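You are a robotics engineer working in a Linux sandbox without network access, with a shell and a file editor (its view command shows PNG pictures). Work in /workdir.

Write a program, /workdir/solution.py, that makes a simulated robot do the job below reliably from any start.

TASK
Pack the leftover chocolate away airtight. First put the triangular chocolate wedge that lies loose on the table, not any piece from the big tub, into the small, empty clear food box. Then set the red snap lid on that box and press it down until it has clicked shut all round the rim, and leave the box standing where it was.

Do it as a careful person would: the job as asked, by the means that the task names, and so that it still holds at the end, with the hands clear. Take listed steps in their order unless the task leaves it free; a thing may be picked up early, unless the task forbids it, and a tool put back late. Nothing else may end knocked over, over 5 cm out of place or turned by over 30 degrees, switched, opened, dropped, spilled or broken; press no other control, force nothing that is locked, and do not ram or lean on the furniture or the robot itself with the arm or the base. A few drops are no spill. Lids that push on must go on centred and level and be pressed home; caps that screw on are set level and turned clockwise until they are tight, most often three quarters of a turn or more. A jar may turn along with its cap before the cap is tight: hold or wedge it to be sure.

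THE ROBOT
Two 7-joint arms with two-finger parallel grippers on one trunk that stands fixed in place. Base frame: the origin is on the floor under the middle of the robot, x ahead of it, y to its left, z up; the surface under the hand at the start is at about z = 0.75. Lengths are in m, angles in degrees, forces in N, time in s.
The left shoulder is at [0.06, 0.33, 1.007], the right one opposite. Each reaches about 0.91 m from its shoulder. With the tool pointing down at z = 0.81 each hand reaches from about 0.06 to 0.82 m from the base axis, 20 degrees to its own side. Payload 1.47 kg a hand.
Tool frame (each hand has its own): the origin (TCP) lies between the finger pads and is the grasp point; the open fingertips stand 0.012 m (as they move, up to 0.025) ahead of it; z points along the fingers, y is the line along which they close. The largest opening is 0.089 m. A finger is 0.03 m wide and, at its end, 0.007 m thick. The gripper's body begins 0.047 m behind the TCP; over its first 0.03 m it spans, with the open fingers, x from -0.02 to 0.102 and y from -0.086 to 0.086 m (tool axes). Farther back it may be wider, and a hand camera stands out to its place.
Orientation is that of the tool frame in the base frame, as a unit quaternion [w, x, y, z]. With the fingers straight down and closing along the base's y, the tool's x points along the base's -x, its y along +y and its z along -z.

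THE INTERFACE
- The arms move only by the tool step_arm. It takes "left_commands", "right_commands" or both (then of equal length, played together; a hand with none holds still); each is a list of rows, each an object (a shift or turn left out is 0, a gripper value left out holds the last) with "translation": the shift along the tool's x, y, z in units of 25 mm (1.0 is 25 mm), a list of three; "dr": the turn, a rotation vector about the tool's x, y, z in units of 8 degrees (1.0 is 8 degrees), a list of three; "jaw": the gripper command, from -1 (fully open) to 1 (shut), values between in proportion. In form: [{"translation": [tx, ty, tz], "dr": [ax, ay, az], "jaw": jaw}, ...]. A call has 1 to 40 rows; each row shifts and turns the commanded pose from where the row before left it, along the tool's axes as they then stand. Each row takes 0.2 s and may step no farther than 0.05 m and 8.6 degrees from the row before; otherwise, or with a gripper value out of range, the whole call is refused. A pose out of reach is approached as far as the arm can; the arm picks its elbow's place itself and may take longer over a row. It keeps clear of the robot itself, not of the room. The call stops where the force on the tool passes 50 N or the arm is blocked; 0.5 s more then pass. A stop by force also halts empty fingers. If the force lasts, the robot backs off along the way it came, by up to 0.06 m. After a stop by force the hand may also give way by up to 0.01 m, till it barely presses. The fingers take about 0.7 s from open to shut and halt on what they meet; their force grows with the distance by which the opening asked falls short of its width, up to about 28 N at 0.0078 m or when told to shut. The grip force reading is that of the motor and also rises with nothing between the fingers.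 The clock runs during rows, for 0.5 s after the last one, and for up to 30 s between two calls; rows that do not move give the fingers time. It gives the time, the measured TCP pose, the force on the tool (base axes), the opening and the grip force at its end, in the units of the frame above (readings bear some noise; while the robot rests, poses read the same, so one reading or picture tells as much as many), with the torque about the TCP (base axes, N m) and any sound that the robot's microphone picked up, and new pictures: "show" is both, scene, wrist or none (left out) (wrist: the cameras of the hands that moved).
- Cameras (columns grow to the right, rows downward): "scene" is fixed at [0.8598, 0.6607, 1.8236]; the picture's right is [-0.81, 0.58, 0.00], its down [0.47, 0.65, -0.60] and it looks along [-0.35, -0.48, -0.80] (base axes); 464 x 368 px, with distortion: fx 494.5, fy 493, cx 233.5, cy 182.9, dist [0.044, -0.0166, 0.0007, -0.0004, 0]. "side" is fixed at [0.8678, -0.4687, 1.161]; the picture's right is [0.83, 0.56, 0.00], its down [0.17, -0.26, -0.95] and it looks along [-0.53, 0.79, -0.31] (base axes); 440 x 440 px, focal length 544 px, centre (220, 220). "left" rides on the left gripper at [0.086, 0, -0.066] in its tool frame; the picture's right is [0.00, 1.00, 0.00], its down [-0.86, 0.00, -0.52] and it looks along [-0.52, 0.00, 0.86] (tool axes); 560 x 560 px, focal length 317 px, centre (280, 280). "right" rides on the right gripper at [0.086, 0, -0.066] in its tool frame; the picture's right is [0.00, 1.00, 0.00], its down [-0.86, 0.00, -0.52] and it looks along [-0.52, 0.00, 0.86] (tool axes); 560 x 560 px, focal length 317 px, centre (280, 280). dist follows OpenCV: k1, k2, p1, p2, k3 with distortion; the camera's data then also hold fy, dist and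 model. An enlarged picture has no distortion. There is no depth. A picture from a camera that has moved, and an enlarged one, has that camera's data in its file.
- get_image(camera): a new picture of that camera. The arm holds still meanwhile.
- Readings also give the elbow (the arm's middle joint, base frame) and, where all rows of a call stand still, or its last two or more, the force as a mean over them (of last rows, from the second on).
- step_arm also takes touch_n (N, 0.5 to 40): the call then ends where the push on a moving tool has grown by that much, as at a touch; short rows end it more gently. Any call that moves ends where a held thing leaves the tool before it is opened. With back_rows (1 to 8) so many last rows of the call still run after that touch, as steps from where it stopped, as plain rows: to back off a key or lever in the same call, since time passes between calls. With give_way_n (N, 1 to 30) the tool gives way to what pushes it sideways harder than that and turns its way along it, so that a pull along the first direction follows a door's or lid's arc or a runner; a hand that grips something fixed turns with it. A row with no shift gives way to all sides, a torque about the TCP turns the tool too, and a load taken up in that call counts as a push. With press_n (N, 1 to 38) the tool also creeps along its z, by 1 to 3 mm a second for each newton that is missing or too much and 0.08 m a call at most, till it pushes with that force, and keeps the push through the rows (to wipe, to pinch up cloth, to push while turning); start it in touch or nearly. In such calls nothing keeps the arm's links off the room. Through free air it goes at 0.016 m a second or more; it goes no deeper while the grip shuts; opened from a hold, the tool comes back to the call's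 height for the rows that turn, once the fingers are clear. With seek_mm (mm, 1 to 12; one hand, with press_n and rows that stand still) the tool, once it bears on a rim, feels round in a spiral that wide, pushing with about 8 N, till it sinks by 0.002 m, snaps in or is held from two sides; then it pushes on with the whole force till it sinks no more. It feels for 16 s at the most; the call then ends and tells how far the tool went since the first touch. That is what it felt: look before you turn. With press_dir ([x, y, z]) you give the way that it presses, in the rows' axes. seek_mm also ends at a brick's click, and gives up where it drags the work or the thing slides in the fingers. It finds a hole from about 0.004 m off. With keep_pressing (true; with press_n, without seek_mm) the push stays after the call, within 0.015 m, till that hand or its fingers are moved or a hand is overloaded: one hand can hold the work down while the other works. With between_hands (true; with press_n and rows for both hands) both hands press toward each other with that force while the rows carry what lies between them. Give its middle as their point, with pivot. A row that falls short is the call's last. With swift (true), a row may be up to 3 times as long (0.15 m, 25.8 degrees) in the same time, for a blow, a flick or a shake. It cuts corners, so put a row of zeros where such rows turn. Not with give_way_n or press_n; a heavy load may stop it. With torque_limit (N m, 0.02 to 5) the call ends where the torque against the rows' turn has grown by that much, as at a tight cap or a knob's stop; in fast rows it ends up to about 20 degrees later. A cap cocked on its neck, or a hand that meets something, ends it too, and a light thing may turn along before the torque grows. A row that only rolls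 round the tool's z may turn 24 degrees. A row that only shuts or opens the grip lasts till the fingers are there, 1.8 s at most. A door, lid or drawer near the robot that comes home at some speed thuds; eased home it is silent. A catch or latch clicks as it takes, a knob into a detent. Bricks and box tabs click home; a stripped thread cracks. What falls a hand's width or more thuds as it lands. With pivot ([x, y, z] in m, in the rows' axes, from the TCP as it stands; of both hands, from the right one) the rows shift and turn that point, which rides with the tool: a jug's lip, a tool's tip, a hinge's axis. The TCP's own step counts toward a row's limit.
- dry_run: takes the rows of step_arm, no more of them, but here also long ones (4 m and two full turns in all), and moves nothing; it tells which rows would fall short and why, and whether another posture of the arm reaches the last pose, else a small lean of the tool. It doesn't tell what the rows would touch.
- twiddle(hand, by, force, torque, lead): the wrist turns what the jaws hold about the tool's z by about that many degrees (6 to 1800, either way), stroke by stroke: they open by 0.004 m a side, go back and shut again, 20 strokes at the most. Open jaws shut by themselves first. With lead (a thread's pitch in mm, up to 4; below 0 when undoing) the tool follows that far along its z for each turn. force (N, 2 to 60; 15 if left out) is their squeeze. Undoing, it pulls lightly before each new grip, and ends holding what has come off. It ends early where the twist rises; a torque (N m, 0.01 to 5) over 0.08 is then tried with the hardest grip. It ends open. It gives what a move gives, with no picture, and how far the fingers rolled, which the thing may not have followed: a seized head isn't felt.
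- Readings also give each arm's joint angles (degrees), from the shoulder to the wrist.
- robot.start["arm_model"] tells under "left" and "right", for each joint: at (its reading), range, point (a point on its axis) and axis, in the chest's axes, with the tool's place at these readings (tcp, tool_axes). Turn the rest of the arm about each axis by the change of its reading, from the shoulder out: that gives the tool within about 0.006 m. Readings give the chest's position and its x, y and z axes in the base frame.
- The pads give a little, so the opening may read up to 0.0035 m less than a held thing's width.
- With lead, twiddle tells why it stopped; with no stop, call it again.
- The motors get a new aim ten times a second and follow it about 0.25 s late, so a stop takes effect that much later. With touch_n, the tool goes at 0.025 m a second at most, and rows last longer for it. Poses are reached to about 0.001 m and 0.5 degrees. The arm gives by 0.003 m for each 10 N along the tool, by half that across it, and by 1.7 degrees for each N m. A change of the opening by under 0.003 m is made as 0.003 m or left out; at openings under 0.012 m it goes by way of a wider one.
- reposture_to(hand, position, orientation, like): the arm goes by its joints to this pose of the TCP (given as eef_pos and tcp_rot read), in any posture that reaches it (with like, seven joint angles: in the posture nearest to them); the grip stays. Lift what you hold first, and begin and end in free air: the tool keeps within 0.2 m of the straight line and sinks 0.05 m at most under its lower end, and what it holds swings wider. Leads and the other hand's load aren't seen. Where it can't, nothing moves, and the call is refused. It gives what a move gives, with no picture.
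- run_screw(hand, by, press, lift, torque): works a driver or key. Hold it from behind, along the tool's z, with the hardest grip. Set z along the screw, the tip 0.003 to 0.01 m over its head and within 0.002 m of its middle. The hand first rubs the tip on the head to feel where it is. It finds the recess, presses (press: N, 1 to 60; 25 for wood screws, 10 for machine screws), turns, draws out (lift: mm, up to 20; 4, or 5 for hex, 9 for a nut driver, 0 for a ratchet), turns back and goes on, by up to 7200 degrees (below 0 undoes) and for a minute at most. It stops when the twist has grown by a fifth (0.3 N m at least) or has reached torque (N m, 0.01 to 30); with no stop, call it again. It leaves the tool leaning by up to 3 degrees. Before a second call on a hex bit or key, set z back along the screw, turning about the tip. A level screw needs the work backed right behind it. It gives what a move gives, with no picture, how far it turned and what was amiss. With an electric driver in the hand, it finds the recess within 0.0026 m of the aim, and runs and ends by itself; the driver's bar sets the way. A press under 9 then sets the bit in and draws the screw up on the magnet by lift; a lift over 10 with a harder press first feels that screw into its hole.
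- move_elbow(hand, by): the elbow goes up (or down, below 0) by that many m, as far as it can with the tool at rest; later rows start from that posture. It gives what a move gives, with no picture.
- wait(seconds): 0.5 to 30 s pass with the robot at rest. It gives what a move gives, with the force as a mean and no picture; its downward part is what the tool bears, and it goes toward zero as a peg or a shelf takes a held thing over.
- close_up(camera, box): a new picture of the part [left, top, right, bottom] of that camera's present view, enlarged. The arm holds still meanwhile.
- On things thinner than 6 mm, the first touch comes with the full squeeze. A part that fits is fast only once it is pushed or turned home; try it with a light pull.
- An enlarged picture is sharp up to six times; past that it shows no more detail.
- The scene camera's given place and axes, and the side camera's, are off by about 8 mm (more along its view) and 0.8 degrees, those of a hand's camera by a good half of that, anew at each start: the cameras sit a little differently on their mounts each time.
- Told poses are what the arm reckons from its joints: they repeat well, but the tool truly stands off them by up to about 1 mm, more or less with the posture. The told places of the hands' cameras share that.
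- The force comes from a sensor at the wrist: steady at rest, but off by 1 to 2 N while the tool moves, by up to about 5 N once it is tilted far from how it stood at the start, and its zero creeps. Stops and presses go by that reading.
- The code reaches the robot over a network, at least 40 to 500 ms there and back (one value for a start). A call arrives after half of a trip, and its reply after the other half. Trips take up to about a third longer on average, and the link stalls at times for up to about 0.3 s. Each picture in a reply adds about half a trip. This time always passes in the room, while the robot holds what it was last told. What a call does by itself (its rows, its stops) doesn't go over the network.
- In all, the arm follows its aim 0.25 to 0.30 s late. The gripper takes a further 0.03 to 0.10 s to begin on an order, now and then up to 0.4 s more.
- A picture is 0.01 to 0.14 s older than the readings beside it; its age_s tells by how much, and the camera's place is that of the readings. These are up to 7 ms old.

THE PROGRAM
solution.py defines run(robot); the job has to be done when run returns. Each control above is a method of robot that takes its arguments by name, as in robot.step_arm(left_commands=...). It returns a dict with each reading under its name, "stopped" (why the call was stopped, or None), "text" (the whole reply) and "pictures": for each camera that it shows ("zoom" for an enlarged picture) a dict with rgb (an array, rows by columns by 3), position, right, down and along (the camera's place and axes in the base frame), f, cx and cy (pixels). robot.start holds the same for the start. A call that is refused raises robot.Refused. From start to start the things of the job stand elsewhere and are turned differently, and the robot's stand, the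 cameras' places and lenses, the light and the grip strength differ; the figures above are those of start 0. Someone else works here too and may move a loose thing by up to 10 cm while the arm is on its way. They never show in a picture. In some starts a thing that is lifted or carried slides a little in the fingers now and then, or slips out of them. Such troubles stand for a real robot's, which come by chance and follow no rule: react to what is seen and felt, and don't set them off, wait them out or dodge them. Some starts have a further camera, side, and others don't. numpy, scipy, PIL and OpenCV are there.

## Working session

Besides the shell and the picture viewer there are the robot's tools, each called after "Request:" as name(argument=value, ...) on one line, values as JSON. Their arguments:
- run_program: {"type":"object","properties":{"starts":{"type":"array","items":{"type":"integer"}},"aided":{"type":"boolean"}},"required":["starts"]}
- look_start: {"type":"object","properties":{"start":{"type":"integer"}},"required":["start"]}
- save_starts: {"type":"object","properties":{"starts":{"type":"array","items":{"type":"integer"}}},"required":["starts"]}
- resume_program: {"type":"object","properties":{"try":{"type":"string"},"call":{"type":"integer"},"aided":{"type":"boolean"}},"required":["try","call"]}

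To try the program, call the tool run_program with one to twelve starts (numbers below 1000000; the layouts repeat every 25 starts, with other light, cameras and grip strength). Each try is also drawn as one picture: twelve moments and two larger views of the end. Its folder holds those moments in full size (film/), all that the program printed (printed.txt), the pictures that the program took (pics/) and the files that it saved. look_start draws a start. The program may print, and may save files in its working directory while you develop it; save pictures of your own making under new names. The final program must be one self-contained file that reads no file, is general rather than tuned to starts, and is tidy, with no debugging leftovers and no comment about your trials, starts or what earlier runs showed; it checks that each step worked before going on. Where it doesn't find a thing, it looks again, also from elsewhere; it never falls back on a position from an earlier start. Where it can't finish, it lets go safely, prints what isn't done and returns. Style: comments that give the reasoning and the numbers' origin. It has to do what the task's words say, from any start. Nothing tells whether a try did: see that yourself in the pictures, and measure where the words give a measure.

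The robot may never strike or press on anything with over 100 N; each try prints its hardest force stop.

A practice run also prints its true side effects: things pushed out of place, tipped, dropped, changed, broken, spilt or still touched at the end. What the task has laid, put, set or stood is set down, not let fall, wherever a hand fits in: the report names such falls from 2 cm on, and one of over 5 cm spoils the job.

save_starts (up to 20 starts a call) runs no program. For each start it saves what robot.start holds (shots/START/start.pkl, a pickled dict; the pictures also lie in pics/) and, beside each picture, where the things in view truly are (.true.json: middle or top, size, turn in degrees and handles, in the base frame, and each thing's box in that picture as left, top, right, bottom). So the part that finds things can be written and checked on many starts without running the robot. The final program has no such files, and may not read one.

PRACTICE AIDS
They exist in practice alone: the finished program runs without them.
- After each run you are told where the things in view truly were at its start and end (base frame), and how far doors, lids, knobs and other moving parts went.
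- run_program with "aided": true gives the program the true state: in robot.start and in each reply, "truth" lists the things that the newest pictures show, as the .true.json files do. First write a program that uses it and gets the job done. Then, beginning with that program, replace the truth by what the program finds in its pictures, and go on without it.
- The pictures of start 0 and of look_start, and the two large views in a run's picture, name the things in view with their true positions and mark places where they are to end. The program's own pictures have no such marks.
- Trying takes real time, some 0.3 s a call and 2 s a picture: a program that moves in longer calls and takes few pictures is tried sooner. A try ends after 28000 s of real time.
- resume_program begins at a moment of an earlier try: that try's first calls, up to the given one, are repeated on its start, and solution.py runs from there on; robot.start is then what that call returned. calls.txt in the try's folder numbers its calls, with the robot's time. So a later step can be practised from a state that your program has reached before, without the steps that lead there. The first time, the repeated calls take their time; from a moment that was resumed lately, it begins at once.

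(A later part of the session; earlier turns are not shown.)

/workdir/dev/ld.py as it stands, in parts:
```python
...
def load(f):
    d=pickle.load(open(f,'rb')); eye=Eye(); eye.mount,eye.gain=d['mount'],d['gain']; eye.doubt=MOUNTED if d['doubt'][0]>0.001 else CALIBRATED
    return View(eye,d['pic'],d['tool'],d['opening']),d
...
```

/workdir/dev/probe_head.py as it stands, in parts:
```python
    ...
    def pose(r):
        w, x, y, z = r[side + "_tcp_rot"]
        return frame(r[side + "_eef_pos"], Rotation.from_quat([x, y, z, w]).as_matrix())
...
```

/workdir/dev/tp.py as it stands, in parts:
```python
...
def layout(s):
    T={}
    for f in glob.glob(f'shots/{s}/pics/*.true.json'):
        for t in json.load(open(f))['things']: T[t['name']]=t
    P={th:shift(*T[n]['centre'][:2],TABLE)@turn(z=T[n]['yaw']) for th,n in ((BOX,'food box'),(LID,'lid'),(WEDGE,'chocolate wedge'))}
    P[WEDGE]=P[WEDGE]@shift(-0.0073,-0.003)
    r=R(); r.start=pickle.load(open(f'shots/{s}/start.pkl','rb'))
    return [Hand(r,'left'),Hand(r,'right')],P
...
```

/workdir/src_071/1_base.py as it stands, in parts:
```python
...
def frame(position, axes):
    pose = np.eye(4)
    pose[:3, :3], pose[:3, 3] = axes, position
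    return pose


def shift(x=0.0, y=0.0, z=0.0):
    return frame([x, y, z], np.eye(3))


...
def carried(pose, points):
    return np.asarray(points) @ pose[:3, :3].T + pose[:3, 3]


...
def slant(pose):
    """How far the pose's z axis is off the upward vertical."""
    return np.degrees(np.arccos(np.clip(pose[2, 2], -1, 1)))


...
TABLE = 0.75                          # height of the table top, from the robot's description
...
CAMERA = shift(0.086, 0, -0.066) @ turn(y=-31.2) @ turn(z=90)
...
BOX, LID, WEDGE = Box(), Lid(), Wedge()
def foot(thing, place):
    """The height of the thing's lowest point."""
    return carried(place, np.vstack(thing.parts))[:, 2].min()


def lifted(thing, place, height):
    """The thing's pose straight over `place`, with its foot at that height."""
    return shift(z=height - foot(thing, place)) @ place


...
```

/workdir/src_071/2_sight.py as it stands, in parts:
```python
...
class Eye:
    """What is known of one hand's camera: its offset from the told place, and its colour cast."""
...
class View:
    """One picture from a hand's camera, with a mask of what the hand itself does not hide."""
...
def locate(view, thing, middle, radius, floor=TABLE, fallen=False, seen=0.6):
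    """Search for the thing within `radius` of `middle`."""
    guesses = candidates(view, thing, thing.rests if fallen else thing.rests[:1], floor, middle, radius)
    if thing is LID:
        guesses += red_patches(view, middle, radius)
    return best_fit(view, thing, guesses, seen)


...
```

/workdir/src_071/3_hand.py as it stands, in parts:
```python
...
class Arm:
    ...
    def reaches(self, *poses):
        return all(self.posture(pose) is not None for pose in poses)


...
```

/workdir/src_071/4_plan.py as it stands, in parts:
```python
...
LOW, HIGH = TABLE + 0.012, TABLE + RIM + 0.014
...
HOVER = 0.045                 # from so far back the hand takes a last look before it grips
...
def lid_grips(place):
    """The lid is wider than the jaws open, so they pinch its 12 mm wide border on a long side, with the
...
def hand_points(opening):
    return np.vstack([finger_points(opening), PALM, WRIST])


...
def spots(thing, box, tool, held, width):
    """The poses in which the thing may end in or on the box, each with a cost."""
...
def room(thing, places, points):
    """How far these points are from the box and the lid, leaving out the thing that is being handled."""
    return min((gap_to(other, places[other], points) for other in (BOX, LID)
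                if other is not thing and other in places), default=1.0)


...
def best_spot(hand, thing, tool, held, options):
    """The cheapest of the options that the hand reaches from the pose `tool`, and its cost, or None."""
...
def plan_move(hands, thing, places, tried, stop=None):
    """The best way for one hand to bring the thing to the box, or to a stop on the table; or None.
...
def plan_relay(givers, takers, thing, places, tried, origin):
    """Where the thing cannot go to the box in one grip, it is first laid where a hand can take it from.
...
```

View /workdir/runs/085_start3002/film.png

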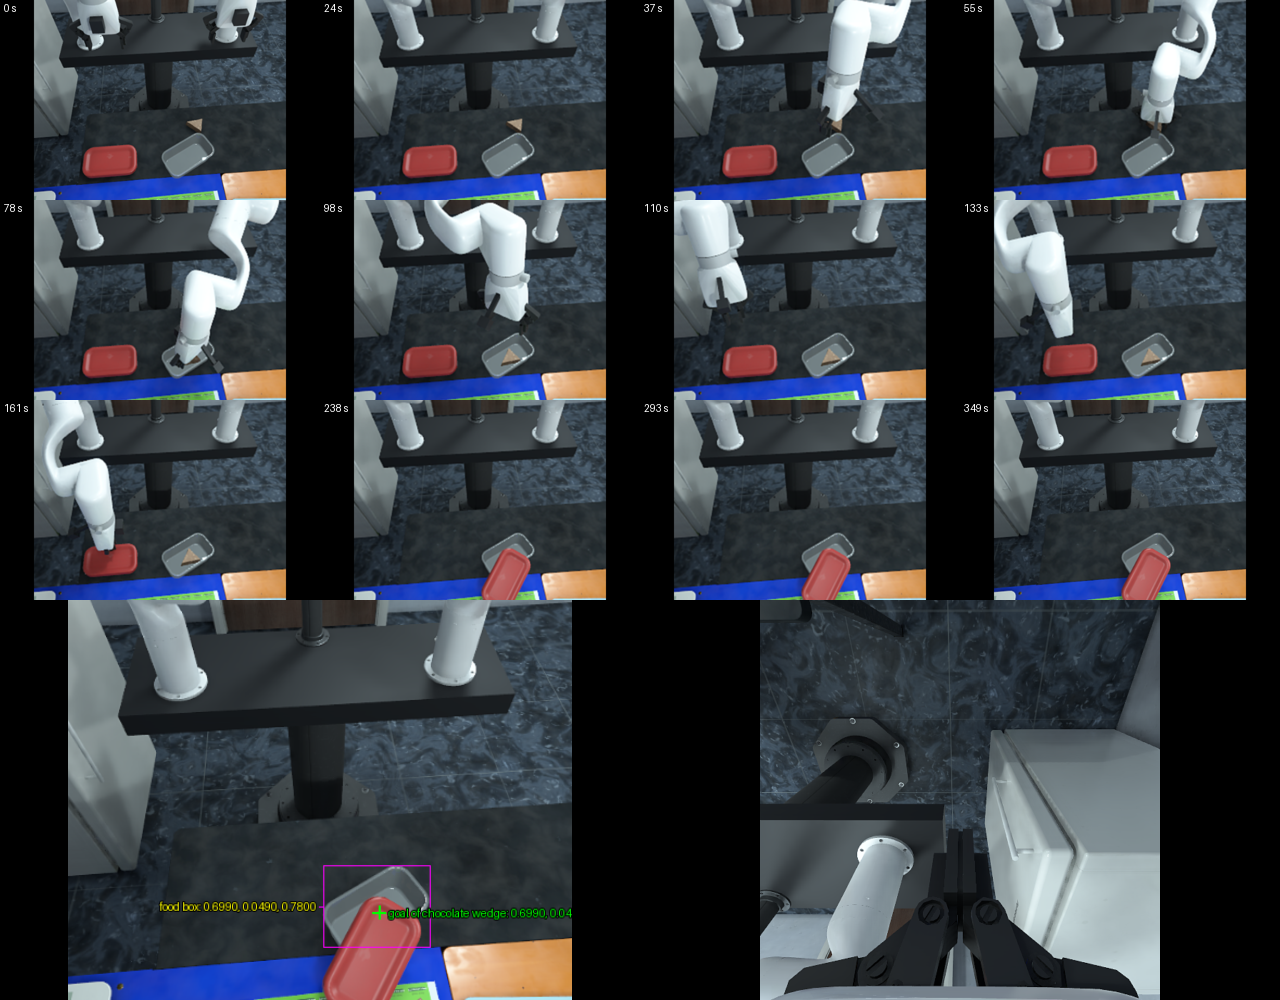

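```bash
cd /workdir && cat src/4_*.py; cat dev/ld.py; ls dev
```

```text
# ---------------------------------------------------------------------------------------- planning

# Things are carried with their foot just over the table or the rim, so that a slip is a short fall.
LOW, HIGH = TABLE + 0.012, TABLE + RIM + 0.014
BOX_FLOOR = 0.004             # top of the box's floor
BOX_ROOM = np.array([(0.0715, 0.035), (0.0753, 0.0401)])   # half sizes within the box, at floor and rim
SEATED = 0.042                # height of the lid's foot when it lies loose on the box
HOVER = 0.045                 # from so far back the hand takes a last look before it grips
SPARE = 0.012                 # so much the fingers open to let the wedge go

# The tool's pose in the thing's frame, the opening to approach with, the width when held, a cost, and
# how the thing will turn in the tool's frame as the fingers close.
Grip = namedtuple("Grip", "pose opening width cost settle", defaults=[np.eye(4)])
# `spot` is where the thing is to lie; `relay` tells that this is only a stop on its way to the box.
Plan = namedtuple("Plan", "hand grip spot relay")


def wedge_grips(place):
    """Between a flank and the opposite corner or, if it stands on a flank, by its faces.

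    Tilting the tool about the closing line gains up to 0.06 m of reach."""
    ways = [(np.r_[0, 0, WEDGE_THICKNESS / 2], np.r_[0, 0, 1], WEDGE_THICKNESS)]
    for outward, distance, far in wedge_sides():
        width = distance - far @ outward
        ways.append((np.r_[far + outward * width / 2, WEDGE_THICKNESS / 2], np.r_[outward, 0], width))
    for (middle, axis, width), half_turn, tilt in itertools.product(ways, (90, -90), (0, 8, 16, 22)):
        across = place[:3, :3] @ axis
        if abs(across[2]) < 0.3:
            tool = shift(*carried(place, middle)) @ turn(z=bearing(across) + half_turn) @ DOWN @ turn(y=tilt)
            # The pads' lower part, 0.01 from their tips, bears on the wedge; the tips stay 4 mm up.
            tool = tool @ shift(z=0.01 - fingertip(width))
            lowest = carried(tool, finger_corners(width)[0])[:, 2].min()
            yield Grip(inv(place) @ shift(z=foot(WEDGE, place) + 0.004 - lowest) @ tool, width + 0.02, width, tilt / 8)


def lid_grips(place):
    """The lid is wider than the jaws open, so they pinch its 12 mm wide border on a long side, with the
    inner finger standing on the panel.

    For reach alone they may pinch off the middle, best toward the camera, or pitch about the closing line
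    and stand on a corner.  On the upper border of a leaning lid the tool may also lag behind the lid's
    slope by up to 24 degrees: the closing pads then swing the lid square to themselves."""
    slides, pitches = ((0, 0), (0.03, 0.5), (-0.03, 1.5)), (0, 8, -8, 16, -16, 24, -24)
    for side, half_turn, (slide, cost), pitch in itertools.product((1, -1), (0, 180), slides, pitches):
        square = (shift(0, side * (LID_SIZE[1] - 0.007), PANEL + 0.015 * np.sin(np.radians(abs(pitch))))
                  @ turn(z=half_turn) @ DOWN @ shift(x=slide) @ turn(y=pitch) @ shift(z=-fingertip(0.028)))
        notch, slope = shift(0, side * (LID_SIZE[1] - 0.012), PANEL), np.degrees(np.arcsin(side * place[2, 1]))
        for lag in (0, 8, 16, 24):
            if lag <= max(slope, 0):
                pose = notch @ turn(x=-side * lag) @ inv(notch) @ square
                # A high border is easier to get at than a low one.
                yield Grip(pose, 0.028, 0.012, cost + lag / 8 + abs(pitch) / 4 + max(-slope, 0) / 10,
                           inv(square) @ pose)


def overturned(lid):
    return slant(lid) > 75


def tab_grips():
    """A lid that has landed on its back is taken by a tab, with the pads' lower corner 3 mm off the panel.

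    To turn it over, the tool starts pitched by 62 degrees over one long side, camera uppermost.  Where
    there is no room for that, a steeper grip first brings the lid into the open."""
    for end, side, (pitch, cost) in itertools.product((1, -1), (1, -1), ((62, 0), (0, 8), (30, 9))):
        tool = (shift(end * 0.082, side * 0.011, 0.018) @ turn(z=-90 * side) @ turn(y=pitch)
                @ shift(x=0.015, z=-fingertip(0.026)))
        yield Grip(tool, 0.026, 0.0035, cost)


def tab_spots(stop, grip):
    """How a lid that is held by a tab may be left at the stop: still on its back or, if the grip allows,
    on a long edge and 22 degrees past upright.  From 12 degrees on it sinks the right way up."""
    if slant(grip.pose) < 45:
        return [stop @ turn(z=half_turn) @ LID.rests[1] for half_turn in (0, 180)]
    side = np.sign(grip.pose[1, 3])
    hinge = shift(0, -side * LID_SIZE[1], SKIRT_FOOT)
    return [lifted(LID, stop @ turn(z=yaw) @ hinge @ turn(x=side * 68) @ inv(hinge), TABLE)
            for yaw in range(0, 360, 30)]


def finger_points(opening):
    """Points on the fingers' edges, close enough together to test them against other things."""
    return np.vstack([np.linspace(part[:4], part[4:], 4).reshape(-1, 3) for part in finger_corners(opening)])


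def hand_points(opening):
    return np.vstack([finger_points(opening), PALM, WRIST])


def wedge_spot(box, tool, held, width, angle):
    """Where the wedge lies in the box if the closing line is `angle` off the box's length and wedge and
    fingers are centred between the walls; and the gap that is then left to the walls."""
    level = turn(z=angle - bearing(tool[:3, 1])) @ frame([0, 0, 0], tool[:3, :3])
    corners = carried(level @ held, WEDGE.parts[0])
    points = np.vstack([corners, carried(level, finger_points(width + SPARE))])
    lift = BOX_FLOOR - corners[:, 2].min()
    points = points[points[:, 2] + lift < RIM + 0.002]
    walls = BOX_ROOM[0] + (BOX_ROOM[1] - BOX_ROOM[0]) * (points[:, 2:] + lift) / RIM
    ahead, behind = (walls - points[:, :2]).min(0), (walls + points[:, :2]).min(0)
    return box @ shift(*(ahead - behind) / 2, lift) @ level @ held, (ahead + behind).min() / 2


def spots(thing, box, tool, held, width):
    """The poses in which the thing may end in or on the box, each with a cost."""
    if thing is LID:
        return [(box @ shift(z=SEATED) @ turn(z=half_turn), 0) for half_turn in (0, 180)]
    options = [wedge_spot(box, tool, held, width, half_turn + angle)
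               for half_turn, angle in itertools.product((0, 180), (0, 10, -10, 20, -20))]
    # A gap of 8 mm is ample; each millimetre less costs as much as 4 degrees of tilt.
    return [(spot, max(0.008 - gap, 0) * 500) for spot, gap in options if gap > 0.002]


def room(thing, places, points):
    """How far these points are from the box and the lid, leaving out the thing that is being handled."""
    return min((gap_to(other, places[other], points) for other in (BOX, LID)
                if other is not thing and other in places), default=1.0)


def route(hand, goal, places):
    """The corners of the loaded hand's way to the tool pose `goal`, which is clear of the rim's height.

    From the table it goes low and does its turning there, as far as the way is clear by 0.02 m."""
    thing, held, width = hand.load
    points = np.vstack([carried(held, np.vstack(thing.parts)), hand_points(width)])

    def over(tool, height):
        return lifted(thing, tool @ held, height) @ inv(held)

    if foot(thing, hand.pose @ held) > HIGH - 0.005:
        return []
    way = ((goal - hand.pose) @ held)[:2, 3]
    for short in np.linspace(0, 1, 25) if foot(thing, hand.pose @ held) < LOW else []:
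        first, last = over(hand.pose, LOW), over(shift(*-short * way) @ goal, LOW)
        if (all(room(thing, places, carried(tool, points)) > 0.02 for tool in hand.path(first, last, 0.02, 10))
                and hand.arm.reaches(last, over(last, HIGH))):
            return [first, last, over(last, HIGH)]
    return [over(hand.pose, HIGH)]


def standoffs(hand, spot, held):
    """The poses within reach from which the camera sees the box past the pinched side of the lid.

    Rolling the lid opens that view while its middle stays well over the box, where it would come to
    no harm if it fell.  The second pose shows more, the third needs less reach."""
    side = np.sign(inv(held)[1, 3])
    tools = [lifted(LID, spot @ shift(y=-side * distance) @ turn(x=-side * roll), HIGH) @ inv(held)
             for distance, roll in ((0.02, 10), (0.038, 10), (0.02, 22))]
    return [tool for tool in tools if hand.arm.reaches(tool)]


def strain(hand, tool):
    """A cost for poses near the end of the arm's reach or of the wrist's turn."""
    roll = hand.arm.attitude(tool)[3] - hand.arm.azimuth(tool[:3, 3]) - 180
    return max(norm(tool[:2, 3] - hand.arm.shoulder[:2]) - 0.62, 0) * 10 + max(abs(roll) - 110, 0) / 40


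def best_spot(hand, thing, tool, held, options):
    """The cheapest of the options that the hand reaches from the pose `tool`, and its cost, or None."""
    def cost(option):
        """Half a turn of the wrist costs as much as 8 degrees of tilt."""
        end = option[0] @ inv(held)
        return option[1] + strain(hand, end) + abs(hand.arm.attitude(end)[3] - hand.arm.attitude(tool)[3]) / 180

    for spot, extra in sorted(options, key=cost):
        if (hand.arm.reaches(lifted(thing, spot, HIGH) @ inv(held), spot @ inv(held))
                and (foot(thing, spot) < TABLE + SEATED / 2 or standoffs(hand, spot, held))):
            return spot, cost((spot, extra))
    return None


def plan_move(hands, thing, places, tried, stop=None):
    """The best way for one hand to bring the thing to the box, or to a stop on the table; or None.

    A grip that was tried before has not led anywhere, so another is preferred."""
    def clearance(tool, opening):
        points = carried(tool, hand_points(opening))
        return room(thing, places, points) if points[:, 2].min() > TABLE + 0.001 else 0

    place, best, least = places[thing], None, np.inf
    over = thing is LID and overturned(place)
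    if over and stop is None:
        return None
    grips = tab_grips() if over else lid_grips(place) if thing is LID else wedge_grips(place)
    for grip, hand in itertools.product(sorted(grips, key=lambda grip: grip.cost), hands):
        tool, held = place @ grip.pose, grip.settle @ inv(grip.pose)
        gap = clearance(tool, grip.opening)
        cost = (grip.cost + strain(hand, tool) + max(0.01 - gap, 0) * 500
                + sum(2 for earlier in tried if norm(earlier - tool) < 0.02))
        if cost >= least or gap < 0.003 or not hand.arm.reaches(
                tool, tool @ shift(z=-HOVER), lifted(thing, tool @ held, HIGH) @ inv(held)):
            continue
        if stop is None:
            options = spots(thing, places[BOX], tool, held, grip.width)
        else:
            ways = tab_spots(stop, grip) if over else [stop, stop @ turn(z=180)] if thing is LID else [stop]
            options = [(spot, 0) for spot in ways if clearance(spot @ inv(held), grip.opening) > 0.01
                       and room(thing, places, carried(spot, np.vstack(thing.parts))) > 0.02]
        found = best_spot(hand, thing, tool, held, options)
        if found and cost + found[1] < least:
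            best, least = Plan(hand, grip, found[0], stop is not None), cost + found[1]
    return best


def plan_relay(givers, takers, thing, places, tried, origin):
    """Where the thing cannot go to the box in one grip, it is first laid where a hand can take it from.

    That stop lies on the line from its origin to the box, since the table is known to be there."""
    way = places[BOX][:2, 3] - origin[:2, 3]
    for share in (0.3, 0.15, 0.45, 0, 0.6):
        stop = shift(*share * way) @ origin
        plan = plan_move(givers, thing, places, tried, stop)
        if plan and plan_move(takers, thing, {**places, thing: stop}, []):
            return plan
    return None
import sys,glob,pickle,time,json
exec(''.join(open(f).read() for f in sorted(glob.glob('/workdir/src/[1-5]_*.py'))))
np.set_printoptions(precision=4,suppress=True)
def load(f):
    d=pickle.load(open(f,'rb')); eye=Eye(); eye.mount,eye.gain=d['mount'],d['gain']; eye.doubt=MOUNTED if d['doubt'][0]>0.001 else CALIBRATED
    return View(eye,d['pic'],d['tool'],d['opening']),d
def show(v): return (255*(np.clip(v.rgb,0,255)[...,::-1]/255)**0.6).astype(np.uint8).copy()
def draw(view,thing,pose,im,col=(0,255,0),mount=None):
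    rel=inv(view.camera if mount is None else view.told@mount)@pose
    P,N=outline(thing.parts,lambda part:view.pixels(carried(rel,part)),0.003)
    for q in view.pixels(carried(rel,P)): cv2.circle(im,tuple(np.round(q).astype(int).tolist()),1,col,-1)
build.sh
col.py
crop.py
debug.py
e1.py
e10.py
e11.py
e12.py
e13.py
e14.py
e15.py
e16.py
e17.py
e18.py
e2.py
e20.py
e21.py
e3.py
e4.py
e5.py
e6.py
e7.py
e8.py
e9.py
ed.py
ends.py
eng.py
eng2.py
fm.py
ld.py
lib.py
m12.npy
mk.sh
mkprobe.sh
mont.py
mont2.py
probe.py
probe_head.py
ptest.py
shape.py
shape2.py
shape3.py
slips.py
st.py
summ.py
t1.py
tdrop.py
tflip.py
tfollow.py
tgrip.py
tile.py
tinbox.py
tl.py
tlean.py
tp.py
tsurvey.py
tv.py
wfit.py
```

```bash
cd /workdir && python - <<'EOF'
import cv2,numpy as np
d='runs/085_start3002/pics/'
ims=[cv2.resize(cv2.imread(d+f+'.png'),(420,420),interpolation=cv2.INTER_AREA) for f in ('090_right','097_right','100_right','105_left','111_right','114_left')]
cv2.imwrite('view/a.png',np.vstack([np.hstack(ims[:3]),np.hstack(ims[3:])]))
EOF
```

```text
(no output)
```

View /workdir/view/a.png

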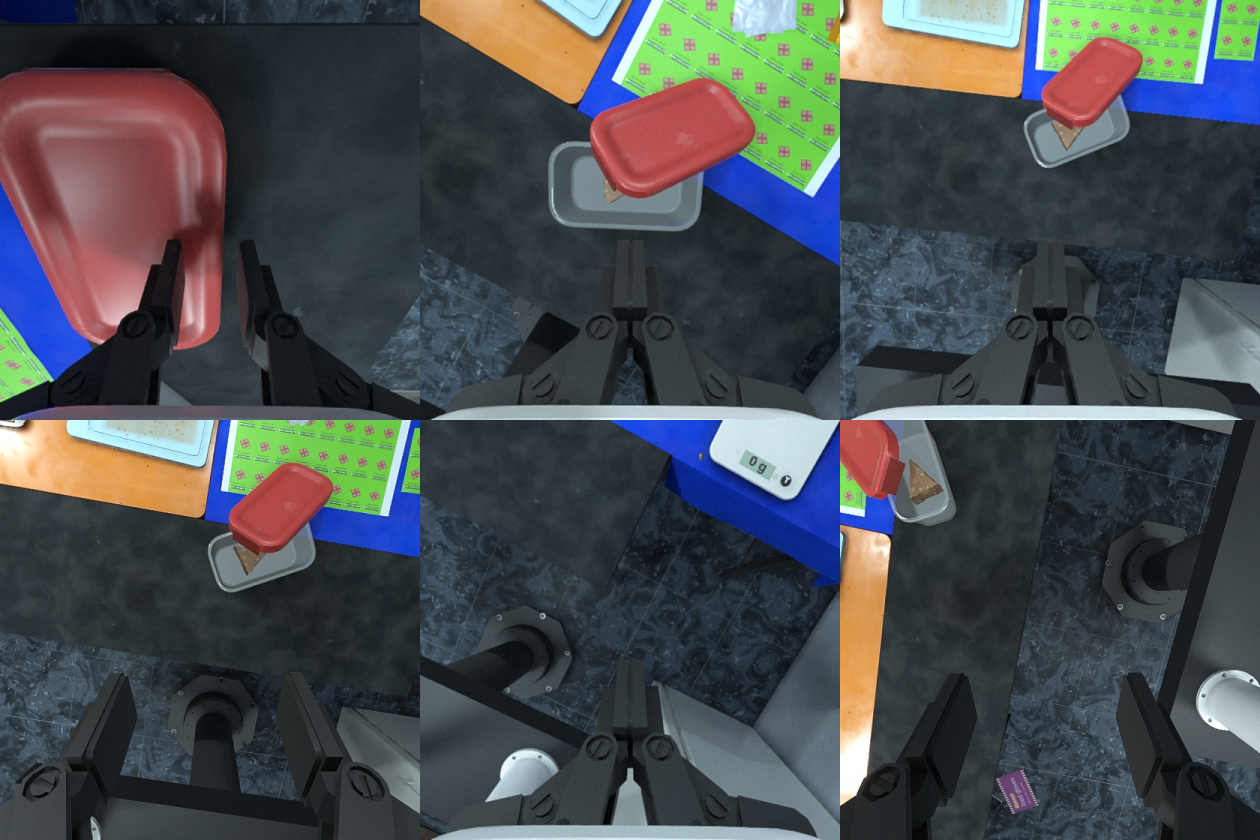

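```bash
cd /workdir && export OMP_NUM_THREADS=1 OPENBLAS_NUM_THREADS=1 && cat dev/tlean.py; ls shots | head -50 | tr '\n' ' '; cat > dev/t3002.py <<'EOF'
exec(open('/workdir/dev/ld.py').read())
def view(f,eye,opening):
    j=json.load(open(f[:-3]+'json')); j=j.get('camera',j) if isinstance(j.get('camera'),dict) else j
    pic={k:np.array(j[k]) if isinstance(j[k],list) else j[k] for k in ('position','right','down','along','f','cx','cy')}; pic['rgb']=cv2.imread(f)[...,::-1]
    cam=frame(pic['position'],Rotation.from_matrix(np.c_[pic['right'],pic['down'],pic['along']]).as_matrix())
    return View(eye,pic,cam@inv(CAMERA),opening)
if __name__=='__main__':
  for f in ('097_right','100_right'):
    v=view(f'runs/085_start3002/pics/{f}.png',Eye(),0)
    t=time.time(); s=locate(v,LID,np.array([0.72,0.05]),0.15,fallen=True)
    print(time.time()-t, s.pose, slant(s.pose), s.support, s.seen)
EOF
python dev/t3002.py
```

```text
import sys; sys.argv=sys.argv[:1]+sys.argv[1:]
exec(open('dev/tp.py').read().split("if __name__")[0])
rng=np.random.default_rng(int(sys.argv[1]) if len(sys.argv)>1 else 0)
def leaning(box,src,spread):
    """lid leaning on the box, on the side toward src +- spread"""
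    phi=bearing(src[:2,3]-box[:2,3])+rng.uniform(-spread,spread)
    rim=carried(box,rounded_loop(*RIM_SIZE,RIM))
    loc=(phi-bearing(box[:3,0]))%180
    kind='long' if (rng.random()<(0.85 if 35<loc<145 else 0.4)) else 'short'
    if kind=='long':
        R=turn(z=phi+90)@turn(x=rng.uniform(38,53))   # +y side up ; +y = toward the box
    else:
        R=turn(z=phi)@turn(y=rng.uniform(20,27))       # -x end up
    R=lifted(LID,R,TABLE)
    u=np.array([np.cos(np.radians(phi)),np.sin(np.radians(phi))]); side=np.array([-u[1],u[0]])*rng.uniform(-0.02,0.02)
    for d in np.arange(0.25,0,-0.002):
        p=shift(*(box[:2,3]+u*d+side))@R
        l=carried(inv(p),rim)
        if ((np.abs(l[:,0])<0.08)&(np.abs(l[:,1])<0.047)&(l[:,2]>0.010)).any(): break
    return p,kind,phi
if __name__=='__main__':
  stats={}
  for s in range(25):
    H,P=layout(s); o=f'{s:2d} box {P[BOX][0,3]:.2f} {P[BOX][1,3]:.2f}'
    for k in range(6):
        p,kind,phi=leaning(P[BOX],P[LID],50 if k<4 else 180)
        Q={BOX:P[BOX],LID:p}
        t0=time.time(); pl=plan_move(H,LID,Q,[]); r='D'
        if not pl: pl=plan_relay(H,H,LID,Q,[],P[LID]); r='S'
        if not pl: r='NONE'
        stats.setdefault((kind,k<4),[]).append(r)
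        o+=f' | {kind[0]}{phi%360:3.0f} {r}'+(f'{pl.grip.cost:.1f}' if pl else '')
    print(o,flush=True)
  for k,v in stats.items(): print(k,{x:v.count(x) for x in set(v)})
0 1 10 1013 11 12 13 130 14 142 15 16 17 18 19 2 20 21 22 23 24 25 26 27 28 29 3 30 31 32 33 34 35 36 37 38 39 4 5 6 7 8 9 0.624058723449707 [[-0.7651 -0.4441  0.4662  0.767 ]
 [ 0.5598 -0.8166  0.1407  0.0295]
 [ 0.3182  0.3687  0.8734  0.7824]
 [ 0.      0.      0.      1.    ]] 29.143262727520224 0.9830508474576272 1.0
0.5767707824707031 [[-0.7664 -0.4545  0.4538  0.7717]
 [ 0.5692 -0.808   0.1521  0.0222]
 [ 0.2976  0.3749  0.878   0.767 ]
 [ 0.      0.      0.      1.    ]] 28.597861323986546 0.9830508474576272 1.0
```

```bash
cd /workdir && cat src/2_*.py
```

```text
# ------------------------------------------------------------------------------------------ seeing

ROAM = 0.13   # someone may move a thing by 0.1 m, and a dropped thing slides a little
# The ways in which a lid may lie on the box or lean on it: turns about its length and its width.
LEANS = [(roll, 0) for roll in (0, 40, -40, 90, -90, 140, -140, 180)] + [(0, 20), (0, -20)]

Sighting = namedtuple("Sighting", "pose seen support colour mount")


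class Eye:
    """What is known of one hand's camera: its offset from the told place, and its colour cast."""

    def __init__(self):
        self.mount, self.doubt, self.gain = np.eye(4), MOUNTED, None

    def balanced(self, rgb):
        """The picture in true colours; the nearly grey parts of the first picture give the cast."""
        rgb = rgb.astype(np.float32)
        if self.gain is None:
            pixels = rgb.reshape(-1, 3)
            brightest = pixels.max(1)
            grey = pixels[(np.ptp(pixels, axis=1) < 0.35 * brightest) & (brightest > 20) & (brightest < 240)]
            cast = np.median(grey / grey.mean(1, keepdims=True), axis=0) if len(grey) else np.ones(3)
            self.gain = (1 / cast).astype(np.float32)
        return rgb * self.gain


class View:
    """One picture from a hand's camera, with a mask of what the hand itself does not hide."""

    def __init__(self, eye, picture, tool, opening):
        self.eye, self.rgb = eye, eye.balanced(picture["rgb"])
        axes = Rotation.from_matrix(np.c_[picture["right"], picture["down"], picture["along"]])
        self.told = frame(picture["position"], axes.as_matrix())
        self.focal, self.centre = picture["f"], np.array([picture["cx"], picture["cy"]]) - 0.5
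        self.free = np.zeros(self.rgb.shape[:2], np.uint8)
        self.free[3:-3, 3:-3] = 1
        # Beyond x = 0.04 the gripper's body is the camera itself.
        self.hide(finger_corners(opening) + [np.minimum(PALM, [0.04, 1, 1])], tool, 0.002 + eye.doubt[0])

    @property
    def camera(self):
        return self.told @ self.eye.mount

    def pixels(self, local):
        """Where points in the camera's frame show."""
        return self.centre + self.focal * local[..., :2] / np.maximum(local[..., 2:], 0.005)

    def project(self, points):
        return self.pixels(carried(inv(self.camera), points))

    def hide(self, parts, pose, margin):
        """Mask convex parts that are in the way; the margin is sized for things 0.1 m from the lens."""
        for part in parts:
            hull = cv2.convexHull(np.round(self.project(carried(pose, part))).astype(np.int32))
            cv2.fillConvexPoly(self.free, hull, 0)
            cv2.polylines(self.free, [hull], True, 0, int(2 * margin * self.focal / 0.1) + 1)

    def sample(self, pixels):
        """The colours at a table of pixels, and which of them are in free view."""
        where = pixels.astype(np.float32)
        return (cv2.remap(self.rgb, where, None, cv2.INTER_LINEAR, borderMode=cv2.BORDER_REPLICATE),
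                cv2.remap(self.free, where, None, cv2.INTER_NEAREST) > 0)


def outline(parts, flatten, spacing):
    """Evenly spaced points on the silhouette of some convex parts under the projection `flatten`,
    with the silhouette's outward normals."""
    hulls, points, normals = [], [], []
    for part in parts:
        flat = flatten(part)
        order = cv2.convexHull(flat.astype(np.float32), returnPoints=False).ravel()
        corners, ring = flat[order], part[np.r_[order, order[0]]]
        sides = np.roll(corners, -1, axis=0) - corners
        outward = sides[:, ::-1] * [1, -1] / np.maximum(norm(sides, axis=1, keepdims=True), 1e-12)
        run = np.r_[0, np.cumsum(norm(np.diff(ring, axis=0), axis=1))]
        marks = np.arange(spacing / 2, run[-1], spacing)
        points.append(np.column_stack([np.interp(marks, run, column) for column in ring.T]))
        normals.append(outward[np.searchsorted(run, marks) - 1])
        hulls.append((outward, (outward * corners).sum(1)))
    for i, j in itertools.permutations(range(len(hulls)), 2):
        uncovered = (flatten(points[i]) @ hulls[j][0].T > hulls[j][1]).any(1)
        points[i], normals[i] = points[i][uncovered], normals[i][uncovered]
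    return np.vstack(points), np.vstack(normals)


def match_edges(view, thing, relative, reach, least=2.5):
    """Seek the thing's edge across its expected outline, `reach` m but `least` pixels to either side.

    Gives, for the outline's points in free view: the point, its normal, the pixel of the best edge,
    whether there is an edge at all; and the share of the outline that is in view."""
    points, normals = outline(thing.parts, lambda part: view.pixels(carried(relative, part)), 0.003)
    local = carried(relative, points)
    pixels, scale = view.pixels(local), view.focal / np.maximum(local[:, 2], 0.02)
    limits = np.maximum(reach * scale, least)
    steps = np.arange(-np.ceil(limits.max()) - 3, np.ceil(limits.max()) + 3.1, 0.5)
    lines = pixels[:, None] + steps[:, None] * normals[:, None]
    # Three parallel profiles even out the grain.
    samples = [view.sample(lines + side * normals[:, None, ::-1] * [1, -1]) for side in (-1.5, 0, 1.5)]
    strength, free = thing.edge(sum(colours for colours, _ in samples) / 3), samples[1][1]
    # Of two like edges the nearer is the likelier.
    nearness = np.maximum(1 - (steps / limits[:, None]) ** 2, 0) ** 0.5
    best = np.clip(np.argmax(strength * nearness * free, axis=1), 1, len(steps) - 2)
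    before, peak, after = (strength[np.arange(len(best)), best + k] for k in (-1, 0, 1))
    vertex = np.clip((before - after) / np.minimum(before - 2 * peak + after, -1e-6), -2, 2) / 4
    found = pixels + (steps[best] + vertex)[:, None] * normals
    real = (peak > 2) & (peak > 0.9 * np.maximum(before, after)) & (np.abs(steps[best]) < limits)
    seen = free[:, len(steps) // 2]
    return points[seen], normals[seen], found[seen], real[seen], seen.mean()


def fit(views, thing, guess, freedom, reach=0.005):
    """Move the thing from `guess` till its outline lies on the edges in all views (of one camera).

    Gauss-Newton on the thing's pose, the camera's mount and a small error of each arm posture, each
    held by its own standard deviation.  The search narrows from `reach` to a millimetre, and edges
    that do not agree with the rest lose their weight."""
    eye = views[0].eye
    # The wedge is too small and too rough to tell anything about the mount.
    spread = np.concatenate([freedom, CALIBRATED if thing is WEDGE else eye.doubt] + [POSTURE] * len(views))
    state, origin = np.zeros(len(spread)), shift(*guess[:3, 3])
    attitude = inv(origin) @ guess

    def relative(i):
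        camera = views[i].camera @ nudge(state[6:12] + state[12 + 6 * i:18 + 6 * i])
        return inv(camera) @ origin @ nudge(state[:6]) @ attitude

    def misses(i, points, normals, found):
        """How far (m) each point lies outside its edge, and the direction in which that grows."""
        local = carried(relative(i), points)
        miss = ((views[i].pixels(local) - found) * normals).sum(1) * local[:, 2] / views[i].focal
        return miss, np.c_[normals, -(normals * local[:, :2]).sum(1) / local[:, 2]], local

    for span in np.r_[reach, np.geomspace(reach, 4 * thing.roughness, 5)]:
        matches = [match_edges(view, thing, relative(i), span) for i, view in enumerate(views)]
        for _ in range(3):
            stiffness, pull = np.diag(spread ** -2.0), -state / spread ** 2
            for i, (points, normals, found, real, _) in enumerate(matches):
                miss, way, local = misses(i, points, normals, found)
                base_way = way @ views[i].camera[:3, :3].T
                slope = np.zeros((len(miss), len(state)))
                slope[:, :6] = np.c_[base_way, np.radians(np.cross(carried(attitude, points), base_way))]
                slope[:, 6:12] = slope[:, 12 + 6 * i:18 + 6 * i] = -np.c_[way, np.radians(np.cross(local, way))]
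                weight = real / ((span / 3) ** 2 + miss ** 2)
                stiffness += slope.T @ (slope * weight[:, None])
                pull -= slope.T @ (weight * miss)
            state += np.linalg.solve(stiffness, pull)

    seen, support, colour = [], [], []
    for i, view in enumerate(views):
        # Sought widely enough that a random pattern would seldom offer an edge just in the right place.
        points, normals, found, real, share = match_edges(view, thing, relative(i), 0.004, 5)
        miss, _, local = misses(i, points, normals, found)
        pixel = local[:, 2] / view.focal
        close = np.abs(miss) < np.maximum(2.5 * thing.roughness, pixel)
        inward = np.multiply.outer([0.0025, 0.006, 0.009], normals / pixel[:, None])
        seen.append(share)
        support.append((real & close).mean() if share else 0)
        colour.append(thing.suits(*view.sample(view.pixels(local) - inward)[0]).mean() if share else 0)
    return Sighting(origin @ nudge(state[:6]) @ attitude, min(seen), min(support), min(colour),
                    eye.mount @ nudge(state[6:12]))


def convincing(sighting, seen=0.6):
    """Enough of the outline is in view, most of that lies on edges, and the colour within is right."""
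    return sighting.seen >= seen and sighting.support >= 0.65 and sighting.colour >= 0.6


def candidates(view, thing, rests, floor, middle, radius):
    """The likeliest places for a thing that rests at height `floor`, within `radius` of `middle`.

    The picture is laid onto the level of the thing's top, where the thing has its true size.  There
    its silhouette is slid, in all turns, over maps of the edges of each direction and of its colour.
    The silhouette changes with the line of sight, so it is worked out anew for each tile."""
    cell, border, level, lens = 0.002, 55, floor + thing.top, view.camera[:3, 3]
    count = int(radius / cell)
    ticks = np.arange(-count - border, count + border + 1) * cell
    xs, ys = np.meshgrid(middle[0] + ticks, middle[1] + ticks, indexing="ij")
    fine = view.project(np.dstack([cv2.resize(grid, None, fx=2, fy=2) for grid in (xs, ys)]
                                  + [np.full((2 * len(ticks),) * 2, level)]))
    colours, free = view.sample(fine)
    colours = cv2.resize(colours, xs.shape, interpolation=cv2.INTER_AREA)
    free = cv2.erode(free[::2, ::2].astype(np.uint8), np.ones((3, 3))) > 0
    levels = thing.level(colours)
    fall_x, fall_y = (-cv2.Sobel(levels, cv2.CV_32F, *order).reshape(levels.shape) / 8 for order in ((0, 1), (1, 0)))
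    maps = []
    for angle in np.radians(np.arange(0, 360, 15)):
        across = thing.step(fall_x * np.cos(angle) + fall_y * np.sin(angle))
        lengthwise = norm(fall_y * np.cos(angle) - fall_x * np.sin(angle), axis=-1)
        edge = np.maximum(across - 2 * lengthwise, 0)
        edge = edge / (edge + 4)
        maps.append(np.where(free, (edge + cv2.dilate(edge, np.ones((3, 3)))) / 2, 0.2).astype(np.float32))
    coloured = thing.colour(colours) * free
    maps.append(np.where(free, coloured, 0.3).astype(np.float32))

    best, side = [], int(thing.tile / cell)
    starts = range(border, len(ticks) - border, side)
    for i, j in itertools.product(starts, starts):
        rows, columns = (min(side, len(ticks) - border - start) for start in (i, j))
        if coloured[i:i + rows, j:j + columns].sum() * cell ** 2 < 0.0001:
            continue
        centre = np.array([xs[i + rows // 2, 0], ys[0, j + columns // 2]])
        for rest, yaw in itertools.product(rests, thing.yaws):
            pose = shift(*centre, floor) @ turn(z=yaw) @ rest

            def flatten(part):
                rays = carried(pose, part) - lens
                return (lens[:2] + rays[:, :2] * (level - lens[2]) / rays[:, 2:] - centre) / cell

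            points, normals = outline(thing.parts, flatten, 0.006)
            marks = flatten(points)
            if np.abs(marks).max() >= border - 1:
                continue
            kinds = np.round(bearing(normals.T) / 15).astype(int) % 24

            def mean_over(offsets, layers):
                return sum(maps[layer][i + a:i + a + rows, j + b:j + b + columns]
                           for (a, b), layer in zip(np.round(offsets).astype(int), layers)) / len(offsets)

            inside = (marks[::3] + marks.mean(0)) / 2
            score = mean_over(marks, kinds) * mean_over(inside, itertools.repeat(-1))
            a, b = np.unravel_index(score.argmax(), score.shape)
            best.append((score[a, b], shift(xs[i + a, 0] - centre[0], ys[0, j + b] - centre[1]) @ pose))
    chosen = []
    for _, pose in sorted(best, key=lambda entry: -entry[0]):
        if all(apart(pose, other) > 0.02 or norm(turn_of(inv(other) @ pose)) > 25 for other in chosen):
            chosen.append(pose)
            if len(chosen) == 3 + 2 * len(rests):
                break
    return chosen


def red_patches(view, middle, radius):
    """Poses for a lid that may lie at any height or lean on the box, from the red patches in the picture.

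    A patch's length tells how far off it is; its slope is tried in several ways and left to a wide fit."""
    red = cv2.morphologyEx((LID.colour(view.rgb) > 0.5) * view.free, cv2.MORPH_OPEN, np.ones((3, 3)))
    for contour in cv2.findContours(red, cv2.RETR_EXTERNAL, cv2.CHAIN_APPROX_NONE)[0]:
        lens, pixels = view.camera[:3, 3], contour[:, 0]
        rays = np.c_[(pixels - view.centre) / view.focal, np.ones(len(pixels))] @ view.camera[:3, :3].T
        flat = lens[:2] + rays[:, :2] * (TABLE + LID_TOP - lens[2]) / np.minimum(rays[:, 2:], -0.1)
        centre, sides, angle = cv2.minAreaRect(flat.astype(np.float32))
        scale = 2 * LID_SIZE[0] / max(*sides, 0.01)
        if 0.6 < scale < 1.2 and norm(np.subtract(centre, middle[:2])) < radius + 0.03:
            top = shift(*lens + scale * (np.r_[centre, TABLE + LID_TOP] - lens))
            for roll, pitch in LEANS:
                guess = top @ turn(z=angle + 90 * np.argmax(sides)) @ turn(roll, pitch) @ shift(z=-0.02)
                yield fit([view], LID, guess, 3 * FREE, 0.02).pose


def best_fit(view, thing, guesses, seen):
    """The best convincing sighting that any of the guesses leads to, or None."""
    # Until the camera is calibrated, things may look a few per cent too large or too small.
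    sightings = [fit([view], thing, guess, thing.freedom, 0.005 + view.eye.doubt[2] / 2) for guess in guesses]
    return max((s for s in sightings if convincing(s, seen)), key=lambda s: s.support * s.seen ** 0.5, default=None)


def locate(view, thing, middle, radius, floor=TABLE, fallen=False, seen=0.6):
    """Search for the thing within `radius` of `middle`."""
    guesses = candidates(view, thing, thing.rests if fallen else thing.rests[:1], floor, middle, radius)
    if thing is LID:
        guesses += red_patches(view, middle, radius)
    return best_fit(view, thing, guesses, seen)


def follow(view, thing, place):
    """Find a mostly hidden thing again that was last seen at `place`.

    The fit is begun from all round that place, since a single one may stick at a stronger edge nearby."""
    steps = (0, 0.006, -0.006)
    return (best_fit(view, thing, [place @ shift(x, y) for x in steps for y in steps], 0.2)
            or locate(view, thing, place[:2, 3], ROAM, seen=0.25))
```

```bash
cd /workdir && export OMP_NUM_THREADS=1 OPENBLAS_NUM_THREADS=1 && cat dev/tp.py | head -30; cat > dev/t3002b.py <<'EOF'
import sys; sys.argv=sys.argv[:1]
exec(open('dev/tp.py').read().split("if __name__")[0])
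H,P=layout(2)
lid=np.array([[-0.7651,-0.4441,0.4662,0.767],[0.5598,-0.8166,0.1407,0.0295],[0.3182,0.3687,0.8734,0.7824],[0,0,0,1]])
lid[:3,:3]=Rotation.from_matrix(lid[:3,:3]).as_matrix()
print(foot(LID,lid), P[BOX][:3,3], P[LID][:3,3])
Q={BOX:P[BOX],LID:lid}
from collections import Counter
c=Counter()
for g in lid_grips(lid):
  for h in H:
    tool,held=lid@g.pose,g.settle@inv(g.pose)
    pts=carried(tool,hand_points(g.opening))
    gap=room(LID,Q,pts) if pts[:,2].min()>TABLE+0.001 else -1
    r=[h.arm.reaches(p) for p in (tool,tool@shift(z=-HOVER),lifted(LID,tool@held,HIGH)@inv(held))]
    c[(h.side,int(np.sign(g.pose[1,3])),gap>=0.003,*r)]+=1
    if gap>=0.003 and r[0]: print(h.side,np.round(g.pose[:3,3],3),round(g.cost,1),r,np.round(tool[:3,3],3),np.round(tool[:3,2],2), bool(best_spot(h,LID,tool,held,spots(LID,Q[BOX],tool,held,g.width))))
for k,v in sorted(c.items()): print(k,v)
print(plan_move(H,LID,Q,[]), plan_relay(H,H,LID,Q,[],P[LID]))
EOF
python dev/t3002b.py
```

```text
import sys,glob,pickle,time,json
exec(''.join(open(f).read() for f in sorted(glob.glob('src/[1-4]_*.py'))))
class R: pass
def layout(s):
    T={}
    for f in glob.glob(f'shots/{s}/pics/*.true.json'):
        for t in json.load(open(f))['things']: T[t['name']]=t
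    P={th:shift(*T[n]['centre'][:2],TABLE)@turn(z=T[n]['yaw']) for th,n in ((BOX,'food box'),(LID,'lid'),(WEDGE,'chocolate wedge'))}
    P[WEDGE]=P[WEDGE]@shift(-0.0073,-0.003)
    r=R(); r.start=pickle.load(open(f'shots/{s}/start.pkl','rb'))
    return [Hand(r,'left'),Hand(r,'right')],P
if __name__=='__main__':
  for s in range(25):
    H,P=layout(s); o=f'{s:2d}'
    for th in (WEDGE,LID):
        t0=time.time(); p=plan_move(H,th,P,[]) or plan_relay(H,H,th,P,[],P[th])
        if not p: o+=' | NONE'; continue
        a=p.hand.arm; t=P[th]@p.grip.pose; e=p.spot@p.grip.pose
        o+=f' | {p.hand.side[0]} w{p.grip.width:.3f} c{p.grip.cost:.1f} yaw {a.attitude(t)[3]:4.0f}->{a.attitude(e)[3]:4.0f} j4 {a.posture(t)[3]:3.0f} {a.posture(e)[3]:3.0f} j7 {a.posture(t)[6]:4.0f} {a.posture(e)[6]:4.0f} {"RELAY" if p.relay else ""} {time.time()-t0:.1f}s'
        if th is WEDGE: o+=f' gap {1000*wedge_spot(P[BOX],t,inv(p.grip.pose),p.grip.width,bearing(e[:3,1])-bearing(P[BOX][:3,0]))[1]:.1f}'
    print(o,flush=True)
0.7462628270508632 [0.699 0.049 0.75 ] [ 0.687 -0.2    0.75 ]
('left', -1, False, False, False, False) 3
('left', -1, np.True_, False, False, False) 39
('left', 1, np.False_, False, False, False) 12
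('left', 1, np.True_, False, False, False) 114
('right', -1, False, False, False, False) 3
('right', -1, np.True_, False, False, False) 39
('right', 1, np.False_, False, False, False) 12
('right', 1, np.True_, False, False, False) 114
None None
```

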